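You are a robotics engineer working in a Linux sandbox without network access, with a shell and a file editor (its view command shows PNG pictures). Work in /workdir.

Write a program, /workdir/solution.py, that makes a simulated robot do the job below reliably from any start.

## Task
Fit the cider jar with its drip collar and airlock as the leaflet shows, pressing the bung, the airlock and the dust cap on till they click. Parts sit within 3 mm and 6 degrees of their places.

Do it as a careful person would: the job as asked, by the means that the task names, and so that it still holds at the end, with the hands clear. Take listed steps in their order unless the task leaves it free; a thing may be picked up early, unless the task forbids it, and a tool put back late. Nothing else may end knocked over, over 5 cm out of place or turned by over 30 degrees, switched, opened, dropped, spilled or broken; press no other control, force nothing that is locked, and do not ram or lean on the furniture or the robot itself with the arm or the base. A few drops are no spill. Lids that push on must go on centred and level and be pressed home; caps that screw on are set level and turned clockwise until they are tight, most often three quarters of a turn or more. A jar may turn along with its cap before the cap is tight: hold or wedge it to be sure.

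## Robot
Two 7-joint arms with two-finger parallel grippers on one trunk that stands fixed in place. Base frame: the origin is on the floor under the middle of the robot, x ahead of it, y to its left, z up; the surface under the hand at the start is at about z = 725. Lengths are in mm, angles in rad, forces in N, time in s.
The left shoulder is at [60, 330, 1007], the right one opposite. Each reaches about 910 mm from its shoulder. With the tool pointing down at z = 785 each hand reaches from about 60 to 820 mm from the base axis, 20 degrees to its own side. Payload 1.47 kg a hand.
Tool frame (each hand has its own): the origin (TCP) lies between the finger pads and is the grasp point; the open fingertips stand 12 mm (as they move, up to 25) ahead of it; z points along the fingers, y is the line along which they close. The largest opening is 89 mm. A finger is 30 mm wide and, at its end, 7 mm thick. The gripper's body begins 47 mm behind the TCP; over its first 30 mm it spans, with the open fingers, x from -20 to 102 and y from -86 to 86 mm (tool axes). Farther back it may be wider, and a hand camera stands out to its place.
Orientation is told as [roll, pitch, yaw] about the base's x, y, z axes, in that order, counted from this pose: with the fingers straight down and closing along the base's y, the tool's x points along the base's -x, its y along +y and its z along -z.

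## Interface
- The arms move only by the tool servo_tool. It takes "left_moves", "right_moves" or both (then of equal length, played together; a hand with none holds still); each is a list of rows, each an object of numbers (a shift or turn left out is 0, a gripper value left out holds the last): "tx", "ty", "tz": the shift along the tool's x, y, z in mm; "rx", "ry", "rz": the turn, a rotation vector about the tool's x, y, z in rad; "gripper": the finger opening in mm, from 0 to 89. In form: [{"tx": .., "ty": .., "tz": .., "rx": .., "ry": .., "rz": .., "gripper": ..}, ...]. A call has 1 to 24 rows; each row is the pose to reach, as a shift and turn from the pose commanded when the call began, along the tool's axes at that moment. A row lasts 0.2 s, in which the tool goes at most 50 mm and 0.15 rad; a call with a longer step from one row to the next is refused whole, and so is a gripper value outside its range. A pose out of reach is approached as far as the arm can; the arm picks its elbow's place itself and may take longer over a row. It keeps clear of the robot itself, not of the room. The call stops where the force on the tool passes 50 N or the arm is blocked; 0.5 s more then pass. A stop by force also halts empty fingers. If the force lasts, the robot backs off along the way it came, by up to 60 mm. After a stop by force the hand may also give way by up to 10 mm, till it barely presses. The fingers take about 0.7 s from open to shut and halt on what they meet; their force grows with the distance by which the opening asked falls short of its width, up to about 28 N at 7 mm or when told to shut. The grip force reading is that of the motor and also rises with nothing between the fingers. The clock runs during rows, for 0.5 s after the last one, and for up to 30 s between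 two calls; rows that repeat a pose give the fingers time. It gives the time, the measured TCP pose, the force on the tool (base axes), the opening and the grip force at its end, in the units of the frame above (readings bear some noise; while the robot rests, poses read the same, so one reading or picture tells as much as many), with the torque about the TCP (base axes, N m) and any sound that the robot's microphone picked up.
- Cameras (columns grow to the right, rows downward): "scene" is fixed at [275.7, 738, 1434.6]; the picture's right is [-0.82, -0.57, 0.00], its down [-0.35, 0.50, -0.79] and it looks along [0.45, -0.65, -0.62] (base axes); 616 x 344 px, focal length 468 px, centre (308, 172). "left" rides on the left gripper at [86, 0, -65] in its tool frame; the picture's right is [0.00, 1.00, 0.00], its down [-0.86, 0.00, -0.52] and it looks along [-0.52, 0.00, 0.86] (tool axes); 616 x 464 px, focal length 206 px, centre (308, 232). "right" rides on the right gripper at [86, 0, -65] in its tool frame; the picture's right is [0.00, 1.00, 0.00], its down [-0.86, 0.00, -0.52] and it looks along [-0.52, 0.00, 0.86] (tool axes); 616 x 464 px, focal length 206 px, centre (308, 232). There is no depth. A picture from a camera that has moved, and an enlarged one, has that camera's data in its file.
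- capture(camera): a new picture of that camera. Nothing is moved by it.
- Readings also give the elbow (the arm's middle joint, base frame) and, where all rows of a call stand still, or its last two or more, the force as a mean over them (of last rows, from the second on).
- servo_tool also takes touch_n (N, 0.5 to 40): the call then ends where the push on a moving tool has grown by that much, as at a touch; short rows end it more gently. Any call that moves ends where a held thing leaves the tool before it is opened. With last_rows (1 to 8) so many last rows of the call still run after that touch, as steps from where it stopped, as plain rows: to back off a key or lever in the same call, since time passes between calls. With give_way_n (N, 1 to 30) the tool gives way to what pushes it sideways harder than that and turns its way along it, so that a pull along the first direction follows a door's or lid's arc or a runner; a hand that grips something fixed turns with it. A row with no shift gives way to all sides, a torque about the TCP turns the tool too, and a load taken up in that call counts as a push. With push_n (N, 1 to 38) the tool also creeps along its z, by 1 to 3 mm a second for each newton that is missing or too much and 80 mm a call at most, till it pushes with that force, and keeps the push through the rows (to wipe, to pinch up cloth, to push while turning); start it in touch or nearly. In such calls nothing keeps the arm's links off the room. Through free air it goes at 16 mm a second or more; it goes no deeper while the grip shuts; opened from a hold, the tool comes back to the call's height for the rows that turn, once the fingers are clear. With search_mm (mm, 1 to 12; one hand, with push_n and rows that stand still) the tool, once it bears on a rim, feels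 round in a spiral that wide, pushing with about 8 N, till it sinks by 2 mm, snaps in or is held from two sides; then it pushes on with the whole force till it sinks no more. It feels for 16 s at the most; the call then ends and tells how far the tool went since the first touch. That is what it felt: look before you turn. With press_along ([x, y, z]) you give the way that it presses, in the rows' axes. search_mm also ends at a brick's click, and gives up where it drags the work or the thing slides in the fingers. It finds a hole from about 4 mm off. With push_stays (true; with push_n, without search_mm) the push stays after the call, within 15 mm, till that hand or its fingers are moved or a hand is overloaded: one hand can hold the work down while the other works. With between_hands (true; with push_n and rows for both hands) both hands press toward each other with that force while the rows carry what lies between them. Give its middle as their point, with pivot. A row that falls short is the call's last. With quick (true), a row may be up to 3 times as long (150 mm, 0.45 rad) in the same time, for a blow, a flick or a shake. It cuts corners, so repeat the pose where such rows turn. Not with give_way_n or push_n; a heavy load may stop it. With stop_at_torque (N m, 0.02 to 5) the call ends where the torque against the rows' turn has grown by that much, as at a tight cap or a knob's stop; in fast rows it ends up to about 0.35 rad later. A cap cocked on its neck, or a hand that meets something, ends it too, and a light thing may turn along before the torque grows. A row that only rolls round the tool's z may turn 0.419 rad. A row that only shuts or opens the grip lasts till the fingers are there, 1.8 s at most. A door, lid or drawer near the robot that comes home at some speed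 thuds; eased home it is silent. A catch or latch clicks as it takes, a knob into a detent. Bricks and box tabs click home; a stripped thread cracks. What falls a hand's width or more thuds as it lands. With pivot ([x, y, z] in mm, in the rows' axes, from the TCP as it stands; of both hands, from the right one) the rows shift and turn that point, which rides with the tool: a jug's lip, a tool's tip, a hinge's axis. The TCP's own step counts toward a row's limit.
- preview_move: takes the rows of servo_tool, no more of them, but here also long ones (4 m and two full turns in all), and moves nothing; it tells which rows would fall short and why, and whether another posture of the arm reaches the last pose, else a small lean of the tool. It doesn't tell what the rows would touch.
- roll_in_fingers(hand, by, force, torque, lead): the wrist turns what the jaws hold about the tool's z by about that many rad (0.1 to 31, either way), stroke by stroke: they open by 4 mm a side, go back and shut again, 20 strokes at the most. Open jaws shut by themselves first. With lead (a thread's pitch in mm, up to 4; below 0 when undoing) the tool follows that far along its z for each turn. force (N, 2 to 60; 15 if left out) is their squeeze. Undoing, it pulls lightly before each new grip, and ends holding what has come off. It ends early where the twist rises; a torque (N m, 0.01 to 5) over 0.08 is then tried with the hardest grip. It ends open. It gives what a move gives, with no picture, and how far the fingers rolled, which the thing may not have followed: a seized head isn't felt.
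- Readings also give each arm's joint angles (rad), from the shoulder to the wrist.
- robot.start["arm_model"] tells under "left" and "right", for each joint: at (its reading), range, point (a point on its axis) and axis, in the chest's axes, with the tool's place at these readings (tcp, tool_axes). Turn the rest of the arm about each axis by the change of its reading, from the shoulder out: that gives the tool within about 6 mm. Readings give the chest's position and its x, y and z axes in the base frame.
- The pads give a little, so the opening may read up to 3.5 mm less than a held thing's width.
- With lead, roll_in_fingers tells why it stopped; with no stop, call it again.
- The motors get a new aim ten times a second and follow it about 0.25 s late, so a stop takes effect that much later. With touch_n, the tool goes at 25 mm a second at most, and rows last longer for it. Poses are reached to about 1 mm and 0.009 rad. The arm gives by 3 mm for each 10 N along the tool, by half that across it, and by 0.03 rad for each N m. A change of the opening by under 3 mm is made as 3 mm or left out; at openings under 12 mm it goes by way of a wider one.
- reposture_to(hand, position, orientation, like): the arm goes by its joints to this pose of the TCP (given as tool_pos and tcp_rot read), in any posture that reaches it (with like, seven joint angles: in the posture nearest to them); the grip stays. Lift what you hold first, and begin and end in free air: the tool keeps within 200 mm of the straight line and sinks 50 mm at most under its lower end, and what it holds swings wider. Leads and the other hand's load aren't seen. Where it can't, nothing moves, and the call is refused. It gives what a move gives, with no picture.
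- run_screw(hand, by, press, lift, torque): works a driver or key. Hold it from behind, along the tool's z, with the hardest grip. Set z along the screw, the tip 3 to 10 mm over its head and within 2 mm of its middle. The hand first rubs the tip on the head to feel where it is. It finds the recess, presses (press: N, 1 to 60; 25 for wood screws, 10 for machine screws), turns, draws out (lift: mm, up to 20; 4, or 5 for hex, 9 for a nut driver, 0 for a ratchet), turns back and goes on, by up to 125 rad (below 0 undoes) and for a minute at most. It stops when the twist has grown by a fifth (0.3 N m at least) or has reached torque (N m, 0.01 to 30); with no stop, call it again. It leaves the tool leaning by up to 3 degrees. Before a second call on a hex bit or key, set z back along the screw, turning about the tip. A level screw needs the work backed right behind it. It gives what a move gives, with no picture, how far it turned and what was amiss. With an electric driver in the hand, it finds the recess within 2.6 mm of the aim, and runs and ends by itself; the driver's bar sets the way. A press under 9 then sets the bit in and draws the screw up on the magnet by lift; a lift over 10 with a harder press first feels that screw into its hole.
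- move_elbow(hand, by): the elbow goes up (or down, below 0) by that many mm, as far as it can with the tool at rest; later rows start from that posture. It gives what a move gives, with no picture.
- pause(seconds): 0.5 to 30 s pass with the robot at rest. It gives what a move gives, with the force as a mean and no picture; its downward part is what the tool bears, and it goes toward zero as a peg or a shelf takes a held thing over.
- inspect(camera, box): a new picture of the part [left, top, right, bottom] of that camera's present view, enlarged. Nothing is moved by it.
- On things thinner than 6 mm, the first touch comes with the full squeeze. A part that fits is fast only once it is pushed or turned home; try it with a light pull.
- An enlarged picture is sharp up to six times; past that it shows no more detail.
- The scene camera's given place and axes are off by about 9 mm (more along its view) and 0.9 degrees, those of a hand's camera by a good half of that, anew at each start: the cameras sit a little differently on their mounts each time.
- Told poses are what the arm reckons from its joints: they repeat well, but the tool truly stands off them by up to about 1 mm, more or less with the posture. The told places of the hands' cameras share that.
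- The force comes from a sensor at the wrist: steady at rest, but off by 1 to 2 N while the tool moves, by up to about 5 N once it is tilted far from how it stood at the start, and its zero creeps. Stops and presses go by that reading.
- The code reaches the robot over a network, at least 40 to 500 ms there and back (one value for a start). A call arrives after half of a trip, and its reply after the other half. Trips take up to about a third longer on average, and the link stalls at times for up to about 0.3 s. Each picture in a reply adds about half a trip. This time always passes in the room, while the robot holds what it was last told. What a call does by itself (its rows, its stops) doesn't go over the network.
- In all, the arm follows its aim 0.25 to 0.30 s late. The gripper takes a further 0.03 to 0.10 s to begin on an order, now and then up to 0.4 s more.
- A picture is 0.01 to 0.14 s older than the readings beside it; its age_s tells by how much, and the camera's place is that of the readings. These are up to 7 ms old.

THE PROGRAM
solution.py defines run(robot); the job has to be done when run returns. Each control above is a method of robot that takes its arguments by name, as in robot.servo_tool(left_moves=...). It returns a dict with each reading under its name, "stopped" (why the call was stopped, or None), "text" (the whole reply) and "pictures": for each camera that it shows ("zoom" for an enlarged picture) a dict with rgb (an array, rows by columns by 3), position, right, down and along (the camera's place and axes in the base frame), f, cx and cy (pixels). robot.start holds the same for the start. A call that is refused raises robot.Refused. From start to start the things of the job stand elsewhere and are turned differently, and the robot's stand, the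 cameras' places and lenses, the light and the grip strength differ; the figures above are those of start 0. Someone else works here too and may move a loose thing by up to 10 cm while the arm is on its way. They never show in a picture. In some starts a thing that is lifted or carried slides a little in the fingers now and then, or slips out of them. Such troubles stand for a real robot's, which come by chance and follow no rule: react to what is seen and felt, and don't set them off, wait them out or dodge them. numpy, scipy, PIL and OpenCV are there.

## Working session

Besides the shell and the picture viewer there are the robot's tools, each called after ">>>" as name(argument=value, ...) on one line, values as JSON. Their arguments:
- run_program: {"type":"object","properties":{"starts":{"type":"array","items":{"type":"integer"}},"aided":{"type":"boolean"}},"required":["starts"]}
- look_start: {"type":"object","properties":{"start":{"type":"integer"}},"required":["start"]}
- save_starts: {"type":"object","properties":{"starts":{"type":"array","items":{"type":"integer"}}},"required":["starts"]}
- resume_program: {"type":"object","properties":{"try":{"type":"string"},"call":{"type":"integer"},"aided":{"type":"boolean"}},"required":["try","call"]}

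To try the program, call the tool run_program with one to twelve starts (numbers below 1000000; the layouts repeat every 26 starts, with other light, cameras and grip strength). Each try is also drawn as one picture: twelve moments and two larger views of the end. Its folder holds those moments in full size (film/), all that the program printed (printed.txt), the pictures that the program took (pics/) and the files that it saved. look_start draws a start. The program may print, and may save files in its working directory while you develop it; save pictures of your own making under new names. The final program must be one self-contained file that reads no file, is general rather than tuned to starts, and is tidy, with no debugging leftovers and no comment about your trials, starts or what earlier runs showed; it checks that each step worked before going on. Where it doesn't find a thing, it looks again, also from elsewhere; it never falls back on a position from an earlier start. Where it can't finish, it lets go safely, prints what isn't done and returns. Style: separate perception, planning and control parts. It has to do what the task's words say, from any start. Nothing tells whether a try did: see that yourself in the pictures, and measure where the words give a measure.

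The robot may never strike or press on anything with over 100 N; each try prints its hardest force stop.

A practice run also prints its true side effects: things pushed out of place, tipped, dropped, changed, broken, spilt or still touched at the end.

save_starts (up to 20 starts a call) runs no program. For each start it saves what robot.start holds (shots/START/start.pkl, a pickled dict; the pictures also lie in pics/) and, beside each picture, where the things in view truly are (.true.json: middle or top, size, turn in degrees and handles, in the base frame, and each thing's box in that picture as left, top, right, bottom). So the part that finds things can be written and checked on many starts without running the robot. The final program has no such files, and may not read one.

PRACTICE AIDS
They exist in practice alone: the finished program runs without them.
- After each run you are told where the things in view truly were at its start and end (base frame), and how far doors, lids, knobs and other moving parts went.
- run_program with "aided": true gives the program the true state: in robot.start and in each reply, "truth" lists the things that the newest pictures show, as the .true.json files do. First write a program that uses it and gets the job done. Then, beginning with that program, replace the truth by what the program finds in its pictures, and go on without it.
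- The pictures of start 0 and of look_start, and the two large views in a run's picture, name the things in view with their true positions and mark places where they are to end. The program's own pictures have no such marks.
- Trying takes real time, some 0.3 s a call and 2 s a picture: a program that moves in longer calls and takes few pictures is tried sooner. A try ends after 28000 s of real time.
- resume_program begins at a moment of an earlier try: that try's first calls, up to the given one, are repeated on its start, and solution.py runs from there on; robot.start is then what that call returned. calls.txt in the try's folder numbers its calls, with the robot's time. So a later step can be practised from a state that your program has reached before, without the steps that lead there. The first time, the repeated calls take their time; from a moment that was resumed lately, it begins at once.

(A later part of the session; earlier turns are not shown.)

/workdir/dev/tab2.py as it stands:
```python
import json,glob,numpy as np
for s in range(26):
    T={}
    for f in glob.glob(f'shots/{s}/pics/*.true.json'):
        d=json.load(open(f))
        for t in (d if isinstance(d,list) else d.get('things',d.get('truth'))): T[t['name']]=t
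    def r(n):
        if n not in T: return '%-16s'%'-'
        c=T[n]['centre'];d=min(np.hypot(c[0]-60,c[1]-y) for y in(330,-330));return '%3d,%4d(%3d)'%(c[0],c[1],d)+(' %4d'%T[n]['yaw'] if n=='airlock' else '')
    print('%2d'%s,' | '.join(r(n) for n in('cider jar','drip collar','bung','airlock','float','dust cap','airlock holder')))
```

```bash
cd /workdir; cat dev/src/e_plan.py
```

```text
# ======================================================================================
# Planning: grasps, stances and routes
# ======================================================================================

PITCHES = np.arange(-12, 12) * math.pi / 12
AZIMUTHS = np.arange(32) * math.pi / 16
PLAY = 14.0         # the fingers open this much wider than a part
HOVER = 70.0        # a hand comes in from this far above
MARGINS = (18.0, 7.0)       # routes keep this clear of everything: where they can, and at least
PARK = (300, 340, 1110, 0.2)        # x, y to the arm's own side, z and the tool's tilt
LOOKOUTS = ((430, 340, 1080, 0.54), (780, 330, 1070, 0.6), (760, 80, 1070, 0.6),
            (430, 110, 1080, 0.54))


@lru_cache
def post(chain, spot):
    """An arm's posture for a spot high above the table."""
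    x, y, z, tilt = spot
    return chain.easiest(pose((x, y * chain.outward, z), leaning(0, tilt)))


def parked_spheres(chain):
    """Centres and radii of spheres that cover a parked arm and its hand."""
    posture = post(chain, PARK)
    arm, (centres, radii) = chain.spheres(posture), hand_spheres([FULL_OPENING])
    return (np.vstack([arm[0], apply(chain.tool(posture), [*centres[radii > 0], (0, 0, -10)])]),
            np.concatenate([arm[1], radii[radii > 0], [55]]))


def finger_points(opening):
    return np.array([(x, y, z) for low, high in finger_boxes(opening)
                     for x in (low[0], 0, high[0]) for y in (low[1], high[1])
                     for z in (low[2], high[2])])


def hand_spheres(openings, held=None):
    """Centres and radii of spheres that cover the hand and its load, in the tool frame."""
    knuckle = max(openings) / 4 + 45
    bulk = np.array([(0, 0, -112, 44), (0, 0, -70, 27), (-35, 0, -103, 22), (55, 0, -102, 24),
                     *((x, side * y, z, r) for side in (1, -1) for x, y, z, r in
                       ((0, 27, -70, 26), (0, knuckle, -68, 19), (86, 14, -73, 24)))])
    points = [finger_points(opening) for opening in openings]
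    if held is not None:
        points += [held.circle(r, z, 10)[0] for r, z in held.shape.outside]
    points = np.vstack(points)
    return np.vstack([bulk[:, :3], points]), np.append(bulk[:, 3], np.zeros(len(points)))


def way_out(tool):
    """The most upward direction in which open fingers slide clear of a part."""
    return unit(UP - tool[..., 2:3, 1] * tool[..., :3, 1])


class Obstacles:
    """The surveyed heights, the table's sides, known bodies and the other arm."""

    def __init__(self, survey, bodies, spheres):
        self.bodies, self.spheres = bodies, spheres
        self.sides = survey.low[1] - 30, survey.high[1] + 30
        heights = np.where(GRID[..., 0] < survey.low[0] + 30, TABLE, survey.heights)
        self.levels = np.arange(TABLE + 10, TALLEST + 1, 10, dtype=np.float32)
        self.planes = np.dstack([
            np.minimum(cv2.distanceTransform((heights <= level - 10).astype(np.uint8), cv2.DIST_L2, 5), 40)
            for level in self.levels]) * CELL

    def distance(self, points):
        """The distance from some points to the nearest obstacle other than the table."""
        above = np.maximum(points[..., 2:].astype(np.float32) - self.levels, 0)
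        distance = np.sqrt((in_grid(self.planes, points) ** 2 + above ** 2).min(-1)) - 5
        distance = np.minimum(distance, np.minimum(points[..., 1] - self.sides[0],
                                                   self.sides[1] - points[..., 1]))
        for body in self.bodies:
            distance = np.minimum(distance, body.distance(points))
        for centre, radius in zip(*self.spheres):
            distance = np.minimum(distance, np.linalg.norm(points - centre, axis=-1) - radius - 10)
        return distance

    def free_places(self, near, count):
        """Roomy places on the table for setting a part down, the handiest first."""
        places = GRID[40:100:3, ::3].reshape(-1, 2)
        room = self.distance(on_level(places, TABLE + 5))
        costs = (np.maximum(130 - room, 0) ** 2 / 12 + np.linalg.norm(places - near[:2], axis=1) / 3
                 + np.linalg.norm(places - (540, 0), axis=1))
        chosen = []
        for _ in range(count):
            chosen.append(places[costs.argmin()])
            costs[np.linalg.norm(places - chosen[-1], axis=1) < 120] = np.inf
        return chosen


@lru_cache
def contact_map(shape, pitch):
    """Places for a part's middle between the fingers, and how well the pads hold it at each."""
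    tip = fingertip(2 * shape.radius)
    centres = np.stack(np.meshgrid(np.arange(-39, 40.0), 0.0, np.arange(-30, 35.0) + tip), -1)
    centres = centres.reshape(-1, 3)
    heights = np.arange(0.5, shape.height)
    wall = heights[shape.distance(np.full_like(heights, shape.radius), heights) < 1.6]
    x, _, z = (centres[:, None] + (wall[:, None] - shape.height / 2) * held_axis(pitch)).T
    inside = np.min([15 - abs(x), tip - z, z - tip + 36], axis=0)
    quality = np.clip(inside, 0, 7).sum(0)
    off_middle = np.linalg.norm(centres - (0, 0, tip - 12), axis=1)
    return centres, np.minimum(quality, 130) - 0.02 * off_middle ** 2, quality


def held_axis(pitch):
    return np.array([math.sin(pitch), 0.0, -math.cos(pitch)])


def best_hold(shape, pitch, floors):
    """The best pose for a part in the tool frame, and its quality, that keeps the fingers above
    some floors, each a normal in the tool frame and a depth under the part's middle."""
    centres, merit, quality = contact_map(shape, pitch)
    corners = np.vstack([finger_points(2 * shape.radius + play) for play in (0, PLAY)])
    for normal, depth in floors:
        merit = np.where(centres @ normal - depth <= (corners @ normal).min(), merit, -np.inf)
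    best, axis = merit.argmax(), held_axis(pitch)
    return (Body(shape, centres[best] - shape.height / 2 * axis, axis),
            quality[best] * np.isfinite(merit[best]))


def aligned(axes, held, body):
    """The tool pose, turned least from some axes, that puts a held part in the place of a body."""
    axis = axes @ held.axis
    axes = turn(unit(np.cross(axis, body.axis)) * angle_between(axis, body.axis)) @ axes
    return pose(body.foot - axes @ held.foot, axes)


def holding(held, body, azimuth):
    """The tool pose that puts a held part in the place of a body, from one of the sides round it."""
    side = np.cross(body.axis, UP) if abs(body.axis[2]) < 0.99 else np.cross(body.axis, (1, 0, 0))
    frame = np.column_stack([np.cross(unit(side), body.axis), unit(side), body.axis])
    return aligned(frame @ leaning(azimuth, math.atan2(held.axis[0], -held.axis[2])), held, body)


def hold_depth(held):
    """How deep the fingers take a part into its host, or over it."""
    if held.shape is FLOAT:
        free = ((finger_points(2 * FLOAT.radius) - held.foot) @ held.axis).min()
        return float(np.clip(free - 3, 12, 30))
    return SEATS[held.shape].depth - 3 * (held.shape is CAP)


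def pressing_holds(shape):
    """An opening, and a part's poses in the tool frame, for pressing on it from above.

    The cap is pressed in its middle with one corner of a fingertip, so that no lever acts on the
    bung; the other parts are pressed on their rims with both fingertips."""
    if shape is CAP:
        contacts = [((-14.6, side * 6.6, fingertip(0) - 0.4), unit((0.94, -0.2 * side, -0.26)))
                    for side in (1, -1)]
        return 0.0, [Body(shape, point - shape.height * axis, axis) for point, axis in contacts]
    opening = 28.0 if shape is AIRLOCK else 14.0
    return opening, [Body(shape, (fingertip(opening) + shape.height) * UP, -UP)]


def in_stages(postures):
    """The way through some postures, cut into moves that the arm will follow closely."""
    return [stage for a, b in zip(postures, postures[1:])
            for stage in np.linspace(a, b, 1 + math.ceil(np.abs(b - a).max() / 0.8))[1:]]


@dataclass(frozen=True, eq=False)
class Stance:
    """A tool pose, the posture to take it in, and the part that the hand holds there."""
    cost: float
    tool: np.ndarray
    posture: np.ndarray
    held: Body

    @property
    def body(self):
        return self.held.moved(self.tool)


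class Planner:
    """Plans for one arm among obstacles."""

    def __init__(self, chain, obstacles):
        self.chain, self.obstacles = chain, obstacles

    def _clearances(self, centres, radii):
        return self.obstacles.distance(centres) - radii, centres[..., 2] - radii - TABLE

    def stances(self, tools, helds, openings, extra=0.0):
        """The usable ones of some tool poses, the best first."""
        if not len(tools):
            return []
        tools = np.array(tools)
        centres, radii = hand_spheres(openings)
        centres = centres @ tools[:, :3, :3].transpose(0, 2, 1) + tools[:, None, :3, 3]
        costs = np.zeros(len(tools)) + extra
        for back in (0, 25, 50, HOVER):
            room, height = self._clearances(centres + back * way_out(tools)[:, None], radii)
            tight = np.maximum(18 - np.where(radii > 0, np.minimum(room, height), room + 6), 0)
            costs += (tight ** 2 * np.where(radii > 0, 1 / 300, 1 / 6000)).sum(1)
            costs[(room.min(1) < 0.5) | (height.min(1) < 1)] = np.inf
        usable = np.flatnonzero(np.isfinite(costs))
        postures = self.chain.postures(tools[usable])
        strains = self.chain.strain(postures)
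        order = np.argsort(strains, axis=1)[:, :24:2]
        postures = np.nan_to_num(np.take_along_axis(postures, order[..., None], 1))
        room = np.minimum(*self._clearances(*self.chain.spheres(postures))).min(-1)
        strains = (np.take_along_axis(strains, order, 1) + np.maximum(25 - room, 0) ** 2 / 500
                   + np.where(room < 0, np.inf, 0))
        found = [Stance(costs[i] + strain.min(), tools[i], posture[strain.argmin()], helds[i])
                 for i, strain, posture in zip(usable, strains, postures) if strain.min() < np.inf]
        return sorted(found, key=lambda stance: stance.cost)

    def placings(self, held, bodies, openings=None):
        """Stances that put a held part in the place of one of some bodies."""
        tools = [holding(held, body, azimuth) for body in bodies
                 for azimuth in (AZIMUTHS if abs(body.axis[2]) > 0.7 else (0, math.pi))]
        tools = [tool for tool in tools if tool[2, 2] < 0.35]
        width = 2 * held.shape.radius
        return self.stances(tools, [held] * len(tools), openings or (width, width + PLAY))

    def grasps(self, body, pitch, floor):
        """Stances that take a body at a pitch, with the fingers above a floor of its next place."""
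        shape, tools, helds, costs = body.shape, [], [], []
        for azimuth in AZIMUTHS:
            up = holding(Body(shape, np.zeros(3), held_axis(pitch)), body, azimuth)[2, :3]
            if up[2] > 0.1 or up[0] < -0.65:
                continue
            held, quality = best_hold(shape, pitch, [floor, (up, body.centre[2] - TABLE - 2)])
            if quality > 14:
                tools.append(holding(held, body, azimuth))
                helds.append(held)
                costs.append(15 / quality + 2 * up[1] ** 2 + 2 * min(up[0], 0) ** 2)
        width = 2 * shape.radius
        return self.stances(tools, helds, (width, width + PLAY), np.array(costs))

    def _room_along(self, start, goal, spheres):
        """The least clearance at each of some postures between two."""
        postures = np.linspace(start, goal, 2 + int(np.abs(goal - start).max() / 0.03))
        tools = self.chain.tool(postures)
        centres = spheres[0] @ tools[:, :3, :3].transpose(0, 2, 1) + tools[:, None, :3, 3]
        hand = np.minimum(*self._clearances(centres, spheres[1])).min(1)
        return np.minimum(hand, np.minimum(*self._clearances(*self.chain.spheres(postures))).min(1) + 15)

    def route(self, start, goal, opening, held=None):
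        """Postures that lead clear of everything from one posture to another, or None."""
        spheres = hand_spheres([opening], held)
        for margin, stops in itertools.product(MARGINS, ([], [post(self.chain, LOOKOUTS[0])])):
            way = self._way(start, stops, goal, spheres, margin)
            if way:
                return in_stages(way)
        return None

    def _way(self, start, stops, goal, spheres, margin):
        """The lowest way up, across and down that keeps a margin, or as much as its ends have."""
        margins = [min(margin, self._room_along(end, end, spheres).min() - 4) for end in (start, goal)]

        def lifts(posture, least):
            found = [(0, posture)]
            for height in (40, 80, 130, 190, 260, 330):
                higher = self.chain.follow(found[-1][1], raised(self.chain.tool(posture), height), 3)
                if higher is None or self._room_along(posture, higher, spheres).min() < least:
                    break
                found.append((height, higher))
            return found

        pairs = itertools.product(*map(lifts, (start, goal), margins))
        for (_, first), (_, last) in sorted(pairs, key=lambda pair: pair[0][0] + pair[1][0]):
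            way = [first, *stops, last]
            room = np.concatenate([self._room_along(a, b, spheres) for a, b in zip(way, way[1:])])
            growth = 3 * np.arange(len(room))
            needed = np.minimum(margins[0] + growth, margins[1] + growth[::-1])
            if (room >= np.minimum(needed, margin)).all():
                return [start, *way, goal]
        return None

    def route_to(self, start, stance, tool, opening, held=None):
        """A route to a tool pose near a stance, from which a straight move leads to the stance."""
        goal = self.chain.follow(stance.posture, tool)
        return None if goal is None else self.route(start, goal, opening, held)


def fitting_options(planner, body, jar):
    """Ways for one arm to take a part straight to its seat: (cost, grasp stance)."""
    shape, seat, options = body.shape, SEATS[body.shape], []
    for pitch in PITCHES[(PITCHES > -0.3) & (PITCHES < 1.85)]:
        grasps = planner.grasps(body, pitch, (held_axis(pitch), shape.height / 2 - seat.free))
        ends = grasps and planner.placings(grasps[0].held, [release_pose(grasps[0].held, jar)])
        options += [(grasp.cost + end.cost + 0.6 * (pitch - seat.pitch) ** 2, grasp)
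                    for grasp in grasps[:4] for end in ends[:1]]
    return options


def release_pose(held, jar):
    """Where a held part is when the fingers let it go."""
    body = seated(held.shape, jar)
    return upright(held.shape, body.at(SEATS[held.shape].depth - hold_depth(held)))


def staging_kinds(shape):
    return ("lying",) if shape is AIRLOCK else ("upright", "lying")


def resting_poses(shape, places, kind):
    if kind == "lying":
        return [lying(shape, place, azimuth) for place in places for azimuth in AZIMUTHS[::2]]
    return [standing(shape, place, 1 if kind == "upright" else -1) for place in places]


def staging_options(planner, body, kind):
    """Ways for one arm to set a part down elsewhere, upright or lying: (cost, grasp stance)."""
    shape, options = body.shape, []
    goals = resting_poses(shape, planner.obstacles.free_places(body.centre, 3), kind)
    for pitch, side in itertools.product(PITCHES, (0, math.pi) if kind == "lying" else (0,)):
        up = holding(Body(shape, np.zeros(3), held_axis(pitch)), goals[0], side)[2, :3]
        if up[2] > -0.3 or up[0] < -0.65:
            continue
        grasps = planner.grasps(body, pitch, (up, goals[0].centre[2] - TABLE - 2))
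        ends = grasps and planner.placings(grasps[0].held, goals)
        options += [(grasp.cost + end.cost, grasp) for grasp in grasps[:4] for end in ends[:1]]
    return options
```

```bash
cd /workdir; cat dev/src/f_hand.py dev/src/g_bench.py
```

```text
# ======================================================================================
# Control: one arm with its gripper and camera
# ======================================================================================

class Setback(Exception):
    """A step did not go as planned."""


class Hand:
    """Carries out moves and takes pictures; raises Setback where a move is cut short."""

    def __init__(self, robot, side):
        self.robot, self.side = robot, side
        self.chain = Chain(robot.start["arm_model"][side], robot.start["chest position"])
        self.reply = robot.start
        self.mount = CAMERA
        self.bias = pose()              # the tool as pictures place it, against the readings
        self.free_force = np.zeros(3)
        self.held = None                # the part between the fingers, in the tool frame
        self.sounds = ""

    def reading(self, name):
        return np.array(self.reply[f"{self.side}_{name}"], float)

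    @property
    def pose(self):
        axes = Rotation.from_euler("xyz", self.reading("tcp_rot")).as_matrix() @ FINGERS_DOWN
        return pose(self.reading("tool_pos"), axes) @ self.bias

    @property
    def posture(self):
        return self.reading("joint angles") * self.chain.signs

    @property
    def opening(self):
        return float(self.reading("gripper_width"))

    def _call(self, control, **arguments):
        """Runs a control of the robot; tells whether it ended at a touch that was asked for."""
        try:
            self.reply = control(**arguments)
        except self.robot.Refused as refusal:
            raise Setback(f"a move was refused: {refusal}") from refusal
        self.sounds += self.reply.get("heard") or ""
        if self.held and self.opening < 2 * self.held.shape.radius - 6:
            self.held = None
            raise Setback("it left the fingers")
        reason = self.reply["stopped"]
        if reason and "as much as was asked" not in reason:
            raise Setback(reason)
        return bool(reason)

    def _servo(self, rows, **options):
        return self._call(self.robot.servo_tool, **{f"{self.side}_moves": rows}, **options)

    @staticmethod
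    def _row(shift, spin=(0.0, 0.0, 0.0)):
        return dict(zip(("tx", "ty", "tz", "rx", "ry", "rz"), map(float, (*shift, *spin))))

    def travel(self, postures):
        self.bias = pose()
        for posture in postures:
            tool = self.chain.tool(posture)
            angles = Rotation.from_matrix(tool[:3, :3] @ FINGERS_DOWN).as_euler("xyz")
            self._call(self.robot.reposture_to, hand=self.side, position=tool[:3, 3].tolist(),
                       orientation=angles.tolist(), like=(posture * self.chain.signs).tolist())

    def move(self, target, stride=15.0, touch=None):
        """Goes straight to a pose, `stride` mm to a row; tells whether a touch ended the move."""
        distance, angle = gap(self.pose, target)
        count = max(1, math.ceil(distance / stride), math.ceil(angle / 0.06))
        if count > 22:
            middle, = between(self.pose, target, [0.5])
            return self.move(middle, stride, touch) or self.move(target, stride, touch)
        change = inverse(self.pose) @ target
        shares = [*np.arange(1, count) / count, 1, 1, 1]
        rows = [self._row(share * change[:3, 3], share * turn_vector(change[:3, :3]))
                for share in shares]
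        return self._servo(rows, **({"touch_n": touch} if touch else {}))

    def withdraw(self, distance=HOVER):
        self.move(shifted(self.pose, distance * way_out(self.pose)))

    def nudge(self, shift):
        """Shifts the pose last asked for, in base axes; gives the push on the tool at the end."""
        self._servo([self._row(np.asarray(shift, float) @ self.pose[:3, :3])] * 3)
        return self.reading("mean force") - self.free_force

    def tare(self):
        """Takes the present force as that of free air, and starts to listen anew."""
        self.free_force = self.free_force + self.nudge((0, 0, 0))
        self.sounds = ""

    def push(self, floor, limit):
        """Pushes down in steps, giving way sideways, till a click, a height or a force; then
        takes the load off again."""
        asked, force = self.pose[:3, 3], np.zeros(3)
        for _ in range(60):
            if self.heard("snap", "pop") or self.pose[2, 3] < floor or force[2] > limit:
                break
            step = np.append(0.2 * force[:2], -1.5)
            asked, force = asked + step, self.nudge(step)
        for _ in range(6):
            if np.linalg.norm(force) < 2.5:
                break
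            step = self.pose[:3, 3] - asked if force[2] > 6 else 0.3 * force
            asked, force = asked + step, self.nudge(step)

    def sink(self, floor):
        """Goes down to a height by feel, letting light contacts guide it, till a click at most."""
        for _ in range(4):
            if not self.move(raised(self.pose, floor - self.pose[2, 3]), 2.0, touch=3):
                break
            touched = self.pose[2, 3]
            if touched < floor + 4 or self.heard("snap"):
                break
            self.push(touched - 3, 6.0)
            if self.pose[2, 3] > touched - 2:
                break

    def heard(self, *sounds):
        return any(sound in self.sounds for sound in sounds)

    def grip(self, opening):
        self._servo([{"gripper": float(np.clip(opening, 0, FULL_OPENING))}])

    def grasp(self, held):
        width = 2 * held.shape.radius
        self.grip(width - 9)
        if not width - 6 < self.opening < width + 2.5:
            self.grip(width + PLAY)
            raise Setback("the fingers did not close on it")
        self.held = held

    def release(self):
        width, self.held = 2 * self.held.shape.radius, None
        self.grip(width + PLAY)

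    def view(self):
        return self._seen(self.robot.capture(camera=self.side)["pictures"][self.side])

    def close_view(self, point, size):
        """An enlarged view of about `size` mm round a point."""
        return self._seen(self._enlarged(point, size))

    def outlook(self, tool):
        """A view that tells what lies in sight from a tool pose, without a true picture."""
        picture = taken_from(self.robot.start["pictures"][self.side], tool)
        return View(picture, self.mount, self.opening)

    def _seen(self, picture):
        view = View(picture, self.mount, self.opening + 0.1)
        self.bias = self.bias @ inverse(self.pose) @ view.tool
        return view

    def _enlarged(self, point, size):
        whole = self.outlook(self.pose)
        height = whole.size[1]
        half = whole.size / height * np.clip(size * whole.scale(point) / 2, height / 14, height / 2 - 1)
        centre = np.clip(whole.project(point), half, whole.size - half)
        box = [int(edge) for edge in (*(centre - half), *(centre + half))]
        return self.robot.inspect(camera=self.side, box=box)["pictures"]["zoom"]

    def calibrate(self):
        """Finds where the camera truly sits; tells whether the pictures bore that out."""
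        pictures, openings = [], []
        for opening in (25, 70):
            self.grip(opening)
            pictures.append(self._enlarged(apply(self.pose, (0, 0, 5)), max(65, opening + 15)))
            openings.append(self.opening + 0.1)
        self.mount, fit = calibrate_mount(pictures, openings)
        return fit.support > 0.55


# ======================================================================================
# Control: both arms at the bench, and what they know of it
# ======================================================================================

SURE = 15.0         # the evidence that a fit needs to be believed


class Bench:
    """Sends one arm at a time over the table, the other one parked, and finds things with it."""

    def __init__(self, robot):
        self.hands = [Hand(robot, side) for side in ("left", "right")]
        self.tints = {}
        self.survey = None
        self.jar = None
        self.fitted = []

    @property
    def stack(self):
        """The jar and the parts that are home on it."""
        return [seated(shape, self.jar) for shape in (JAR, *self.fitted)] if self.jar else []

    @property
    def carrier(self):
        return next((hand for hand in self.hands if hand.held), None)

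    def other(self, hand):
        return self.hands[hand is self.hands[0]]

    def planner(self, hand, *bodies):
        spheres = parked_spheres(self.other(hand).chain)
        return Planner(hand.chain, Obstacles(self.survey, [*self.stack, *bodies], spheres))

    def go_to_spot(self, hand, spot):
        goal = post(hand.chain, spot)
        if np.abs(hand.posture - goal).max() < 0.1:
            return
        if spot is not PARK:
            self.go_to_spot(self.other(hand), PARK)
        route = self.survey and self.planner(hand).route(hand.posture, goal, hand.opening, hand.held)
        if not route and hand.pose[2, 3] < TALLEST + 35:
            hand.move(raised(hand.pose, TALLEST + 45 - hand.pose[2, 3]), touch=8)
        hand.travel(route or in_stages([hand.posture, goal]))

    def go_near(self, hand, stance, tool, opening, *bodies):
        """Travels to a tool pose near a stance; tells whether there was a way."""
        route = self.planner(hand, *bodies).route_to(hand.posture, stance, tool, opening, hand.held)
        if route is None:
            return False
        self.go_to_spot(self.other(hand), PARK)
        if not hand.held:
            hand.grip(opening)
        hand.travel(route)
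        return True

    def park(self):
        for hand in self.hands:
            self.go_to_spot(hand, PARK)

    def calibrate(self):
        self.park()
        for hand in self.hands:
            for spot in LOOKOUTS:
                self.go_to_spot(hand, spot)
                if hand.calibrate():
                    break

    def look_round(self):
        """Surveys the table from all lookouts and finds the jar."""
        sortings = []
        for hand in self.hands:
            for spot in LOOKOUTS:
                self.go_to_spot(hand, spot)
                if not hand.held and hand.opening < 65:
                    hand.grip(70)
                view = hand.view()
                if hand not in self.tints:
                    self.tints[hand] = table_tint(view)
                sortings.append(Colours(view, self.tints[hand]))
        loose = PARTS[len(self.fitted) + bool(self.carrier):]
        self.survey, self.jar = Survey(sortings, loose), None
        loads = [PARTS[:len(self.fitted) + more] for more in (0, 1)]
        self.jar = self._search(JAR, lambda view, place: recognise_jar(view, place, loads))

    def find_on_table(self, shape):
        return self._search(shape, lambda view, place: recognise_part(view, shape, place, self.stack))

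    def _search(self, shape, recognise):
        """Looks closely at a thing's likely places, from one lookout after another."""
        height = JAR.height + 8 * len(self.fitted) if shape is JAR else 15.0
        for rank, place in itertools.product(range(3), self.survey.places[shape]):
            point = np.append(place[:2], TABLE + height)
            hand, spot = self._lookouts(point)[rank]
            self.go_to_spot(hand, spot)
            body, fit = recognise(hand.close_view(point, 130), place)
            if fit.evidence > SURE:
                self.survey.clear(body)
                return body
        raise Setback(f"the {shape.name} was not found")

    def _lookouts(self, point):
        """Pairs of hand and lookout, those with the best sight of a point first."""
        ring = upright(COLLAR, point).circle(32.0, 0.0, 16)[0]

        def drawback(choice):
            hand, spot = choice
            view = hand.outlook(hand.chain.tool(post(hand.chain, spot)))
            hidden = (~view.shows(view.project(ring), 20) | hidden_by_bodies(ring, view.eye, self.stack)
                      | hidden_by_hand(ring, view.eye, view.tool, view.opening))
            return np.linalg.norm(point - view.eye) + 600 * hidden.mean() + 200 * bool(hand.held)

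        return sorted(itertools.product(self.hands, LOOKOUTS), key=drawback)

    def find_on_jar(self, shape, hand=None):
        """A part on the jar, or None: as a hand sees it from where it is, else from right above."""
        home = seated(shape, self.jar)
        if hand is None:
            hand = self._go_above(upright(shape, home.at(SEATS[shape].depth)))
        body, fit = recognise_on_jar(hand.close_view(home.top, 110), home, self.stack)
        return body if fit.evidence > SURE else None

    def _go_above(self, body):
        sighted = Body(body.shape, np.array([25.0, 0.0, 60.0 + body.shape.height]), -UP)
        options = [(stance, hand) for hand in self.hands
                   for stance in self.planner(hand, body).placings(sighted, [body], (70.0,))[:2]]
        for stance, hand in sorted(options, key=lambda option: option[0].cost):
            if self.go_near(hand, stance, stance.tool, 70.0, body):
                return hand
        raise Setback("no arm gets above the jar")
```

```bash
cd /workdir; cat dev/src/h_job.py dev/rec.py dev/lib.py; python3 dev/tab2.py
```

```text
# ======================================================================================
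# The job
# ======================================================================================

def view_size(shape):
    return max(2 * shape.radius, shape.height) + 40


class Job:
    """Fits the parts in the leaflet's order, and checks each before it goes on."""

    def __init__(self, robot):
        self.bench = Bench(robot)
        self.surveyed = False
        self.handled = set()
        self.clicked = set()

    def run(self):
        try:
            self.bench.calibrate()
            for shape in PARTS:
                if not self.fit(shape):
                    break
                self.bench.fitted.append(shape)
            self.finish()
        except Setback as setback:
            print(f"Stopped: {setback}")
        missing = [shape.name for shape in PARTS if shape not in self.bench.fitted]
        print(f"Not fitted: {', '.join(missing)}." if missing else "All parts are fitted.")

    def fit(self, shape):
        """Takes the next step that a part needs till it is home; after a setback, looks afresh."""
        bench, body = self.bench, None
        for _ in range(30):
            try:
                if not self.surveyed:
                    bench.look_round()
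                    self.surveyed = True
                if bench.carrier:
                    body = self.deliver(bench.carrier)
                elif body is None:
                    body = (shape in self.handled and bench.find_on_jar(shape)
                            or bench.find_on_table(shape))
                elif not self.in_seat(body):
                    body = self.fetch(body)
                elif SEATS[shape].force and shape not in self.clicked:
                    body = self.press(body)
                else:
                    return True
            except Setback as setback:
                print(f"{shape.name}: {setback}")
                body, self.surveyed = None, False
                self.back_off()
        return False

    def in_seat(self, body):
        """Whether a part is home, or far enough in for pressing."""
        seat = SEATS[body.shape]
        aside, above = seated(body.shape, self.bench.jar).polar(body.centre)
        above -= body.shape.height / 2
        return aside < 5 and body.tilt < 0.2 and -7 < above < max(7, (seat.depth - 4) * bool(seat.force))

    def back_off(self):
        for hand in self.bench.hands:
            if hand.pose[2, 3] < TALLEST:
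                with contextlib.suppress(Setback):
                    hand.withdraw(40)

    def finish(self):
        if self.bench.carrier:
            self.set_down(self.bench.carrier)
        self.bench.park()

    def fetch(self, body):
        """Picks a part up: so that it can be fitted, else so that it can be set down better."""
        bench = self.bench
        planners = [(hand, bench.planner(hand)) for hand in bench.hands]
        for kind in (None, *staging_kinds(body.shape)):
            options = [(cost, grasp, hand) for hand, planner in planners for cost, grasp in
                       (staging_options(planner, body, kind) if kind
                        else fitting_options(planner, body, bench.jar))]
            for _, grasp, hand in sorted(options, key=lambda option: option[0])[:8]:
                hover = shifted(grasp.tool, HOVER * way_out(grasp.tool))
                if bench.go_near(hand, grasp, hover, 2 * body.shape.radius + PLAY, body):
                    return self.pick(hand, grasp)
        raise Setback("no arm can take it where it lies")

    def pick(self, hand, grasp):
        body = grasp.body
        for reach in (9.0, 3.0):
            view = hand.close_view(body.centre, view_size(body.shape))
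            body, fit = refit_resting(view, body, self.bench.stack, reach)
            if fit.evidence < SURE:
                raise Setback("it is not where it was")
            tool = aligned(grasp.tool[:3, :3], grasp.held, body)
            if hand.move(tool, 5.0, touch=5):
                if gap(hand.pose, tool)[0] > 4:
                    raise Setback("the fingers met something on the way to it")
                hand.withdraw(2)
        self.handled.add(body.shape)
        hand.grasp(body.moved(inverse(hand.pose)))
        hand.withdraw()
        self.check_hold(hand)

    def check_hold(self, hand, view=None):
        """Measures how the part sits between the fingers."""
        held = hand.held
        view = view or hand.close_view(apply(hand.pose, held.centre), view_size(held.shape))
        held, fit = fit_in_hand(view, hand.held)
        if fit.support < 0.7:
            held, fit = best_of([(held, fit), fit_in_hand(view, hand.held, 16.0, 0.6)])
        if fit.evidence < SURE:
            raise Setback("it can't be made out between the fingers")
        hand.held = held

    def deliver(self, hand):
        """Takes the held part to its seat, else back to the table; gives it as seen on the jar."""
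        bench, shape = self.bench, hand.held.shape
        for _ in range(4):
            stance = self.approach_jar(hand)
            if stance is None:
                break
            self.check_hold(hand)
            tool = aligned(stance.tool[:3, :3], hand.held, stance.body)
            if self.insert(hand, stance):
                hand.release()
                hand.withdraw(55)
                return bench.find_on_jar(shape, hand)
        return self.set_down(hand)

    def approach_jar(self, hand):
        """Brings the held part over the jar so that its host is in sight; gives the last stance."""
        bench, held = self.bench, hand.held
        host = [body for body in bench.stack if body.shape is SEATS[held.shape].host]
        for stance in bench.planner(hand).placings(held, [release_pose(held, bench.jar)])[:5]:
            back = -heading(bearing(stance.tool[:3, 0] + stance.tool[:3, 2]))
            above = raised(stance.tool, hold_depth(held) + 22)

            def sight(tool):
                others = [held.moved(tool), *(body for body in bench.stack if body.shape is not host[0].shape)]
                return len(visible_edges(hand.outlook(tool), host, others).points)

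            for tool in sorted((shifted(above, step * back) for step in (0, 25, 50)), key=sight)[::-1]:
                if bench.go_near(hand, stance, tool, hand.opening):
                    return stance
        return None

    def sight_host(self, hand, view, host, reach):
        """Fits what the held part goes into; gives it and the fit."""
        shapes = {host.shape, JAR} if host.shape is BUNG else {host.shape}
        shift = pose(host.foot - seated(host.shape, self.bench.jar).foot)
        stack = sorted((body.moved(shift) for body in self.bench.stack),
                       key=lambda body: body.shape is not host.shape)
        others = [hand.held.moved(view.tool), *(body for body in stack if body.shape not in shapes)]
        (host, *_), fit = fit_upright(view, [body for body in stack if body.shape in shapes], others, reach)
        return host, fit

    def insert(self, hand, stance):
        """Aims the held part at its host by sight and lowers it in; tells whether it went in."""
        bench, shape, axes = self.bench, hand.held.shape, stance.tool[:3, :3]
        seat = SEATS[shape]
        host = seated(seat.host, bench.jar)
        host, fit = self.sight_host(hand, hand.close_view(host.top, 90), host, 9.0)
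        if fit.evidence < SURE:
            raise Setback("the jar is not where it was")
        if seat.host is not AIRLOCK:
            bench.jar = standing(JAR, host.foot)
        for height in (11.0, 6.0):
            tool = aligned(axes, hand.held, upright(shape, host.top + height * UP))
            if not self.usable(hand, stance, raised(tool, -height - hold_depth(hand.held))):
                return False
            if hand.move(tool, 5.0, touch=5):
                raise Setback("the hand met something above the jar")
            view = hand.close_view(apply(hand.pose, hand.held.at(shape.height / 3)), view_size(shape) + 10)
            self.check_hold(hand, view)
            if shape is not CAP:
                nearer, fit = self.sight_host(hand, view, host, 2.0)
                if fit.evidence < -SURE:
                    raise Setback("the jar is not where it was")
                host = nearer if fit.evidence > SURE else host
        entry = aligned(axes, hand.held, upright(shape, host.top))
        hand.move(raised(entry, 2.5), 2.0)
        if self.lower(hand, entry[2, 3]):
            return True
        hand.move(raised(hand.pose, entry[2, 3] + 22 - hand.pose[2, 3]), 4.0)
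        return False

    def usable(self, hand, stance, tool):
        """Whether a planned stance still serves, now that the part needs another tool pose."""
        width = 2 * hand.held.shape.radius
        return (gap(stance.tool, tool)[1] < 0.25 and hand.chain.follow(hand.posture, tool) is not None
                and bool(self.bench.planner(hand).stances([tool], [hand.held], (width, width + PLAY))))

    def lower(self, hand, mouth):
        """Lowers the held part by feel from where it enters its host, and presses it home."""
        shape = hand.held.shape
        floor = mouth - hold_depth(hand.held)
        hand.tare()
        hand.sink(floor - 3 * (shape is COLLAR))
        inside = hand.pose[2, 3] < floor + 4.5 or hand.heard("snap")
        if inside and shape in (BUNG, AIRLOCK):
            hand.push(floor - 8, SEATS[shape].force)
        if hand.heard("snap"):
            self.clicked.add(shape)
        return inside

    def press(self, body):
        """Presses a part that lies in its seat till it clicks; gives it as seen afterwards."""
        bench, shape = self.bench, body.shape
        opening, holds = pressing_holds(shape)
        over = upright(shape, body.foot + 6 * UP)
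        options = [(stance, hand) for hand in bench.hands for hold in holds
                   for stance in bench.planner(hand, body).placings(hold, [over], (opening,))[:3]]
        for stance, hand in sorted(options, key=lambda option: option[0].cost):
            if bench.go_near(hand, stance, raised(stance.tool, 30), 70.0, body):
                break
        else:
            raise Setback("no arm can press on it")
        body, fit = fit_freely(hand.close_view(body.top, 90), body, bench.stack, 4.0, 0.05)
        if fit.evidence < SURE:
            raise Setback("it is not where it was")
        contact = aligned(stance.tool[:3, :3], stance.held, upright(shape, body.top - shape.height * UP))
        hand.grip(opening)
        for height in (14.0, 6.0):
            hand.move(raised(contact, height), 5.0, touch=5)
        hand.tare()
        floor = contact[2, 3] - (body.foot[2] - seated(shape, bench.jar).foot[2]) - 10
        hand.move(raised(hand.pose, floor - hand.pose[2, 3]), 1.5, touch=2)
        hand.push(floor, SEATS[shape].force)
        if hand.heard("snap"):
            self.clicked.add(shape)
        hand.move(raised(hand.pose, 45))
        hand.grip(70.0)
        return bench.find_on_jar(shape, hand)

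    def set_down(self, hand):
        """Sets the held part down on a free place of the table."""
        bench, held = self.bench, hand.held
        planner = bench.planner(hand)
        places = planner.obstacles.free_places(hand.pose[:3, 3], 3)
        for kind in staging_kinds(held.shape):
            for stance in planner.placings(held, resting_poses(held.shape, places, kind))[:8]:
                if bench.go_near(hand, stance, raised(stance.tool, 45), hand.opening):
                    self.check_hold(hand)
                    tool = aligned(stance.tool[:3, :3], hand.held, stance.body)
                    hand.move(raised(tool, 12), 5.0, touch=5) or hand.move(raised(tool, -5), 2.0, touch=3)
                    hand.release()
                    hand.withdraw()
                    self.surveyed = False
                    return None
        raise Setback("there is no way to set it down")


def run(robot):
    Job(robot).run()


# ---------------------------------------------------------------- dev recorder
import pickle as _pickle, time as _time, sys as _sys
np.set_printoptions(precision=2, suppress=True, linewidth=190)
_LOG = []; _VIEWS = []; _OUT = open('trace.txt', 'w'); _T0 = _time.time()
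def _say(*a): print('%3d' % (len(_LOG) - 1), *a, file=_OUT, flush=True)
_print = print
def print(*a, **k):
    _print(*a, **k)
    if not k: _say('!!!', *a)
class _Rec:
    def __init__(self, robot):
        self._r = robot; self.Refused = robot.Refused; self.start = robot.start
        _LOG.append(('start', {}, robot.start))
    def __getattr__(self, name):
        f = getattr(self._r, name)
        def call(**kw):
            r = f(**kw); _LOG.append((name, kw, {**r, 'pictures': {k: {**p, 'rgb': None} for k, p in r.get('pictures', {}).items()}}))
            if r.get('heard') or r.get('stopped'): _say('    <<', r.get('heard') or '', (r.get('stopped') or '')[:60])
            return r
        return call
def _truth(shape):
    for _, _, r in _LOG[::-1][:1]:
        for t in r.get('truth', []):
            if t['name'] == shape.name: return np.array(t['centre'], float)
def _overlay(v, bs, others=()):
    im = v.rgb[:, :, ::-1].copy(); e = visible_edges(v, bs, others)
    if len(e.points):
        px, n, o, f = match_edges(v, e, 2.5)
        for u, oo, ff in zip(px, o, f): cv2.circle(im, tuple(np.round(u).astype(int)), 1, (0, 255, 0) if abs(oo) < 1 and ff > .6 else (0, 255, 255) if ff > .6 else (0, 0, 255), -1)
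    return im
_DEPTH = [0]
def _wrapfit(name):
    f = globals()[name]
    def g(view, *a, **k):
        _DEPTH[0] += 1; t = _time.time()
        try: b, fit = f(view, *a, **k)
        finally: _DEPTH[0] -= 1
        if not _DEPTH[0]:
            bs = b if isinstance(b, list) else [b]; x = ''
            if name == 'fit_in_hand':
                x = 'shift %s turn %.1f' % (b.centre - a[0].centre, math.degrees(angle_between(b.axis, a[0].axis))); bs = [b.moved(view.tool)]
            tr = _truth(bs[0].shape)
            _say('   ', name, bs[0].shape.name, bs[0].centre, bs[0].axis, 'sup %.2f n %d ev %.0f' % (fit.support, fit.count, fit.evidence), x, '' if tr is None else 'ERR %s' % (bs[0].centre - tr), '%.1fs' % (_time.time() - t))
            cv2.imwrite('o%03d_%s.jpg' % (len(_LOG) - 1, name), _overlay(view, bs))
        return b, fit
    globals()[name] = g
for _n in 'recognise_part recognise_jar recognise_on_jar refit_resting fit_in_hand fit_upright fit_freely'.split(): _wrapfit(_n)
def _wrapm(cls, name, post=None):
    f = getattr(cls, name)
    def g(self, *a, **k):
        if not post: _say(name, *[x.shape.name if isinstance(x, Body) else x.name if isinstance(x, Shape) else x.side if isinstance(x, Hand) else '' for x in a], 't=%.0f real %.0f' % (next(r['time_s'] for _, _, r in _LOG[::-1] if 'time_s' in r), _time.time() - _T0))
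        r = f(self, *a, **k)
        if post: post(self, a, r)
        return r
    setattr(cls, name, g)
for _n in 'fetch pick deliver insert lower press set_down back_off finish'.split(): _wrapm(Job, _n)
for _n in 'look_round find_on_jar find_on_table'.split(): _wrapm(Bench, _n)
_wrapm(Hand, 'nudge', lambda s, a, r: _say('      nudge', np.array(a[0], float), 'at', s.pose[:3, 3], 'F', r))
_wrapm(Hand, 'grip', lambda s, a, r: _say('      grip', s.side, '%.1f -> %.1f' % (a[0], s.opening), s.reading('grip_force')))
_wrapm(Hand, 'calibrate', lambda s, a, r: _say('calibrate', r, s.mount[:3, 3]))
_seen = Hand._seen
def _seen2(self, picture):
    v = _seen(self, picture); _VIEWS.append((len(_LOG) - 1, self.side, {a: b for a, b in v.__dict__.items() if a != 'rgb'})); return v
Hand._seen = _seen2
_run = run
def run(robot):
    try: _run(_Rec(robot))
    finally:
        _LOG[0] = ('start', {}, {**_LOG[0][2], 'pictures': {k: {**p, 'rgb': None} for k, p in _LOG[0][2]['pictures'].items()}})
        _pickle.dump(_LOG, open('calls.pkl', 'wb')); _pickle.dump(_VIEWS, open('views.pkl', 'wb'))
import json,glob,pickle,sys,os
for f in sorted(glob.glob('/workdir/dev/src/*.py')): exec(compile(open(f).read(),f,'exec'))
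sys.path.insert(0,'/workdir/dev');from mont import mont
np.set_printoptions(precision=2,suppress=True,linewidth=170)
def things(s):
    T={}
    for f in glob.glob(f'/workdir/shots/{s}/pics/*.true.json'):
        for t in json.load(open(f))['things']: T[t['name']]=t
    return T
def bodies(T):
    B={}
    for sh in (JAR,)+PARTS:
        if sh.name not in T: continue
        t=T[sh.name];c=np.array(t['centre'],float)
        if sh is AIRLOCK: a=-heading(np.radians(t['yaw']));c[2]=743.5;B[sh]=Body(sh,c-42.5*a,a)
        else: B[sh]=upright(sh,(c[0],c[1],725))
    return B
def start(s): return pickle.load(open(f'/workdir/shots/{s}/start.pkl','rb'))
STARTS=sorted(int(x) for x in os.listdir('/workdir/shots'))
SURV=sorted(glob.glob('/workdir/runs/02[567]_start*'),key=lambda d:int(d.split('start')[1]))
def survey(d):
    V=pickle.load(open(d+'/views.pkl','rb'));L=pickle.load(open(d+'/calls.pkl','rb'))
    fs=[f for f in sorted(glob.glob(d+'/pics/*.png')) if not f.split('/')[-1].startswith('000')]
    n=[sum(v['side']==s for v in V) for s in('left','right')];cal=fs[:2]+fs[2+n[0]:4+n[0]];fs=[f for f in fs if f not in cal];assert len(fs)==len(V)
    for v,f in zip(V,fs):
        w=View.__new__(View);w.__dict__.update(v['v']);w.rgb=cv2.imread(f)[:,:,::-1].copy();v['v']=w
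    s=int(d.split('start')[1]);T={t['name']:t for t in L[0][2]['truth']}
    return s,V,T,cal,L
def overlay(v,bs,others=()):
    im=v.rgb[:,:,::-1].copy();e=visible_edges(v,bs,others)
    if len(e.points):
        px,n,o,f=match_edges(v,e,2.5)
        for u,oo,ff in zip(px,o,f): cv2.circle(im,tuple(np.round(u).astype(int)),1,(0,255,0) if abs(oo)<1 and ff>.6 else (0,255,255) if ff>.6 else (0,0,255),-1)
    return im
 0 676,  97(658) | 602, 302(542) | 474, 170(443) | 808, -71(791)  -52 | 673, -53(672) | 521, -38(545) | -               
 1 644, 212(595) | 713, 380(654) | 620, 380(562) | 845, 178(799)    3 | 543,  84(542) | 645,-163(608) | -               
 2 694, 135(663) | 828, 378(769) | 720, 359(660) | 500, 198(459)  114 | 656, 280(598) | 824, 186(777) | -               
 3 614, 154(581) | 778, 346(718) | 672, 321(612) | 782, 265(724)    4 | 840, 198(791) | 562,-135(538) | 790,  10(797)
 4 574, 118(556) | 656, 299(596) | 716,  48(714) | 833,  52(821)  -47 | 547, -35(569) | 494,-207(451) | -               
 5 657, 174(617) | 729, 496(689) | 707, 357(647) | 798, -51(788)  -64 | 507,  54(525) | 599,  26(618) | 690,  10(706)
 6 502, 208(458) | 695, 376(636) | 644, 242(590) | 587,-245(533)   88 | 614, -56(618) | 781, -90(759) | 740,-190(694)
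 7 569, -33(589) | 559, 252(505) | 845, 188(797) | 651, 157(615)  -73 | 617,-190(574) | 835, -21(834) | -               
 8 599, 141(571) | 764, 547(736) | 754, 338(694) | 663, -41(668) -175 | 669, 349(609) | 771,-133(737) | -               
 9 545,  86(542) | 635, 367(576) | 731,  44(729) | 547, -71(551)   19 | 640,-100(623) | 619,-253(564) | 740, -90(721)
10 628, 194(584) | 620, 481(580) | 678, 357(618) | 813, 190(765) -110 | 599,  20(621) | 499, -14(540) | -               
11 485, 127(470) | 652, 340(592) | 656,  85(644) | 831, -36(825) -138 | 632, -87(621) | 623,-202(577) | -               
12 534, 156(504) | 611, 311(551) | 649, 535(623) | 793, 159(752) -109 | 770, 258(713) | 622,-148(590) | 740,  10(751)
13 529, 353(469) | 705, 282(646) | 620, 167(583) | 679, 130(650)  -90 | 761,  30(762) | 524,-317(464) | 690, -90(674)
14 476, 131(461) | 481, 299(422) | 504, 443(458) | 553,-151(524) -110 | 676,  48(677) | 515, -43(537) | -               
15 729, 155(691) | 572, 176(534) | 832, -73(813) | 585,-115(567)   83 | 544, 106(533) | 606,-242(553) | -               
16 720, 137(687) | 613, 407(558) | 860, -50(847) | 649,-139(619) -140 | 640, -14(660) | 604,-244(550) | -               
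17 528,  -9(567) | 712, 320(652) | 633, 268(576) | 713,  57(707)  -68 | 838,  41(829) | 630,-219(580) | -               
18 608,  20(629) | 538, 212(492) | 609, 280(551) | 495,-191(456) -179 | 793,  -8(800) | 623,-367(564) | -               
19 601, 282(543) | 675,  50(675) | 508,  96(505) | 514,-196(473)  143 | 715,-386(657) | 619,-140(590) | -               
20 723, 385(665) | 477, 387(420) | 599, 176(560) | 449,-104(449)  -26 | 589,-118(569) | 592,-237(540) | 690, -90(674)
21 514, -17(551) | 682, 333(622) | 543, 245(490) | 470,-344(410)   32 | 737, -56(730) | 581,-170(545) | -               
22 522,  83(523) | 634, 339(574) | 603, 248(549) | 588,-172(551)    4 | 744,  15(753) | 607, -55(612) | 690, -90(674)
23 579, 165(544) | 694, 542(668) | 495, 362(436) | 615,   8(641)   35 | 588,-137(562) | 790, -92(767) | 690, -40(693)
24 540, 208(495) | 679, 424(626) | 704, 148(669) | 627,  19(646)  -51 | 642,-173(602) | 811,  -4(818) | 740, -90(721)
25 472,  65(489) | 593, 356(533) | 625, 142(595) | 656,  68(651) -118 | 795, 105(768) | 452,-231(404) | -               
```

```bash
cd /workdir; ls runs | tail -30; for s in 4 11; do echo == $s; grep -E '!!!|<<|^ *[0-9]+ (fetch|pick|deliver|press|set_down|find_on|look_round)' runs/029_start$s/trace.txt | cut -c1-150 | head -70; done
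```

```text
026_start38
026_start39
027_start40
027_start41
027_start42
027_start43
027_start44
027_start45
027_start46
027_start47
027_start48
027_start49
027_start50
027_start51
028_start0
029_start0
029_start1
029_start10
029_start11
029_start2
029_start3
029_start4
029_start5
029_start6
029_start7
029_start8
029_start9
030_start8
031_start8
032_start5
== 4
 18 look_round t=24 real 27
 46 find_on_table drip collar t=65 real 81
 49 fetch drip collar t=70 real 89
 52 pick left  t=79 real 97
 59 deliver left t=90 real 112
 70     <<  stopped in row 17 (left hand): the force on the tool changed
 72 find_on_jar drip collar left t=110 real 146
 73 find_on_table bung t=110 real 148
 75 fetch bung t=113 real 153
 77 pick left  t=119 real 160
 84 deliver left t=129 real 173
 95     <<  stopped in row 11 (left hand): the force on the tool changed
123 find_on_jar bung left t=184 real 269
124 press bung t=184 real 270
132     <<  stopped in row 6 (left hand): the force on the tool changed 
142     << snap 
145 find_on_jar bung left t=214 real 312
146 find_on_table airlock t=214 real 313
148 fetch airlock t=216 real 318
152 pick left  t=225 real 329
159 deliver left t=235 real 342
160     << thud, thud stopped (left hand): the held thing left the tool; the comma
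160 !!! airlock: it left the fingers
161 look_round t=239 real 347
191 find_on_jar airlock t=279 real 407
195 find_on_table airlock t=287 real 419
214 fetch airlock t=325 real 476
214 !!! airlock: no arm can take it where it lies
214 look_round t=325 real 477
242 find_on_jar airlock t=368 real 538
245 fetch airlock t=375 real 550
249 pick left  t=386 real 564
250 !!! airlock: it is not where it was
250 look_round t=386 real 565
280 find_on_jar airlock t=430 real 629
283 fetch airlock t=439 real 640
288 pick left  t=451 real 654
289 !!! airlock: it is not where it was
289 look_round t=451 real 655
318 find_on_jar airlock t=495 real 710
321 fetch airlock t=503 real 721
326 pick left  t=514 real 730
327 !!! airlock: it is not where it was
327 look_round t=514 real 732
356 find_on_jar airlock t=556 real 798
359 find_on_table airlock t=562 real 813
374 fetch airlock t=589 real 867
374 !!! airlock: no arm can take it where it lies
374 look_round t=589 real 868
400 find_on_jar airlock t=626 real 942
403 fetch airlock t=633 real 955
409 pick right  t=648 real 980
410 !!! airlock: it is not where it was
410 look_round t=648 real 982
441 find_on_jar airlock t=697 real 1079
444 fetch airlock t=706 real 1096
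449 pick left  t=718 real 1116
450 !!! airlock: it is not where it was
450 look_round t=718 real 1118
479 find_on_jar airlock t=760 real 1203
482 fetch airlock t=769 real 1222
486 pick left  t=781 real 1240
487 !!! airlock: it is not where it was
487 look_round t=781 real 1241
516 find_on_jar airlock t=823 real 1325
520 find_on_table airlock t=833 real 1343
535 fetch airlock t=865 real 1411
535 !!! airlock: no arm can take it where it lies
535 look_round t=865 real 1412
561 find_on_jar airlock t=906 real 1513
== 11
 19 look_round t=25 real 46
 47 find_on_table drip collar t=60 real 95
 50 fetch drip collar t=66 real 105
 52 pick left  t=72 real 112
 59 deliver left t=82 real 127
 70     <<  stopped in row 18 (left hand): the force on the tool changed
 72 find_on_jar drip collar left t=103 real 162
 73 find_on_table bung t=103 real 164
 76 fetch bung t=106 real 171
 78 pick left  t=113 real 179
 85 deliver left t=123 real 194
 97     <<  stopped in row 10 (left hand): the force on the tool changed
107     << snap 
110 find_on_jar bung left t=158 real 253
111 find_on_table airlock t=158 real 255
116 fetch airlock t=167 real 266
119 pick right  t=176 real 275
125     <<  stopped in row 7 (right hand): the held thing left the tool;
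125 !!! airlock: it left the fingers
126 look_round t=186 real 290
158 find_on_jar airlock t=229 real 351
164 fetch airlock t=241 real 368
168 pick right  t=251 real 378
169 !!! airlock: it is not where it was
169 look_round t=251 real 380
200 find_on_jar airlock t=295 real 439
206 fetch airlock t=307 real 456
210 pick right  t=317 real 467
211 !!! airlock: it is not where it was
211 look_round t=317 real 468
242 find_on_jar airlock t=359 real 531
248 find_on_table airlock t=372 real 548
250 fetch airlock t=378 real 556
253 pick right  t=386 real 563
259     <<  stopped in row 7 (right hand): the held thing left the tool;
259 !!! airlock: it left the fingers
260 look_round t=397 real 579
291 find_on_jar airlock t=441 real 644
297 fetch airlock t=453 real 657
301 pick right  t=464 real 668
302 !!! airlock: it is not where it was
302 look_round t=464 real 670
333 find_on_jar airlock t=504 real 722
339 fetch airlock t=518 real 736
344 pick right  t=529 real 747
345 !!! airlock: it is not where it was
345 look_round t=529 real 748
376 find_on_jar airlock t=570 real 803
382 fetch airlock t=583 real 816
386 pick right  t=593 real 832
387 !!! airlock: it is not where it was
387 look_round t=593 real 834
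418 find_on_jar airlock t=635 real 928
424 fetch airlock t=648 real 952
428 pick right  t=658 real 967
429 !!! airlock: it is not where it was
429 look_round t=658 real 969
460 find_on_jar airlock t=698 real 1057
466 fetch airlock t=713 real 1083
470 pick right  t=724 real 1100
471 !!! airlock: it is not where it was
471 look_round t=724 real 1101
502 find_on_jar airlock t=768 real 1196
508 fetch airlock t=782 real 1223
512 pick right  t=794 real 1241
513 !!! airlock: it is not where it was
513 look_round t=794 real 1243
544 find_on_jar airlock t=839 real 1331
550 find_on_table airlock t=852 real 1355
552 fetch airlock t=858 real 1367
```

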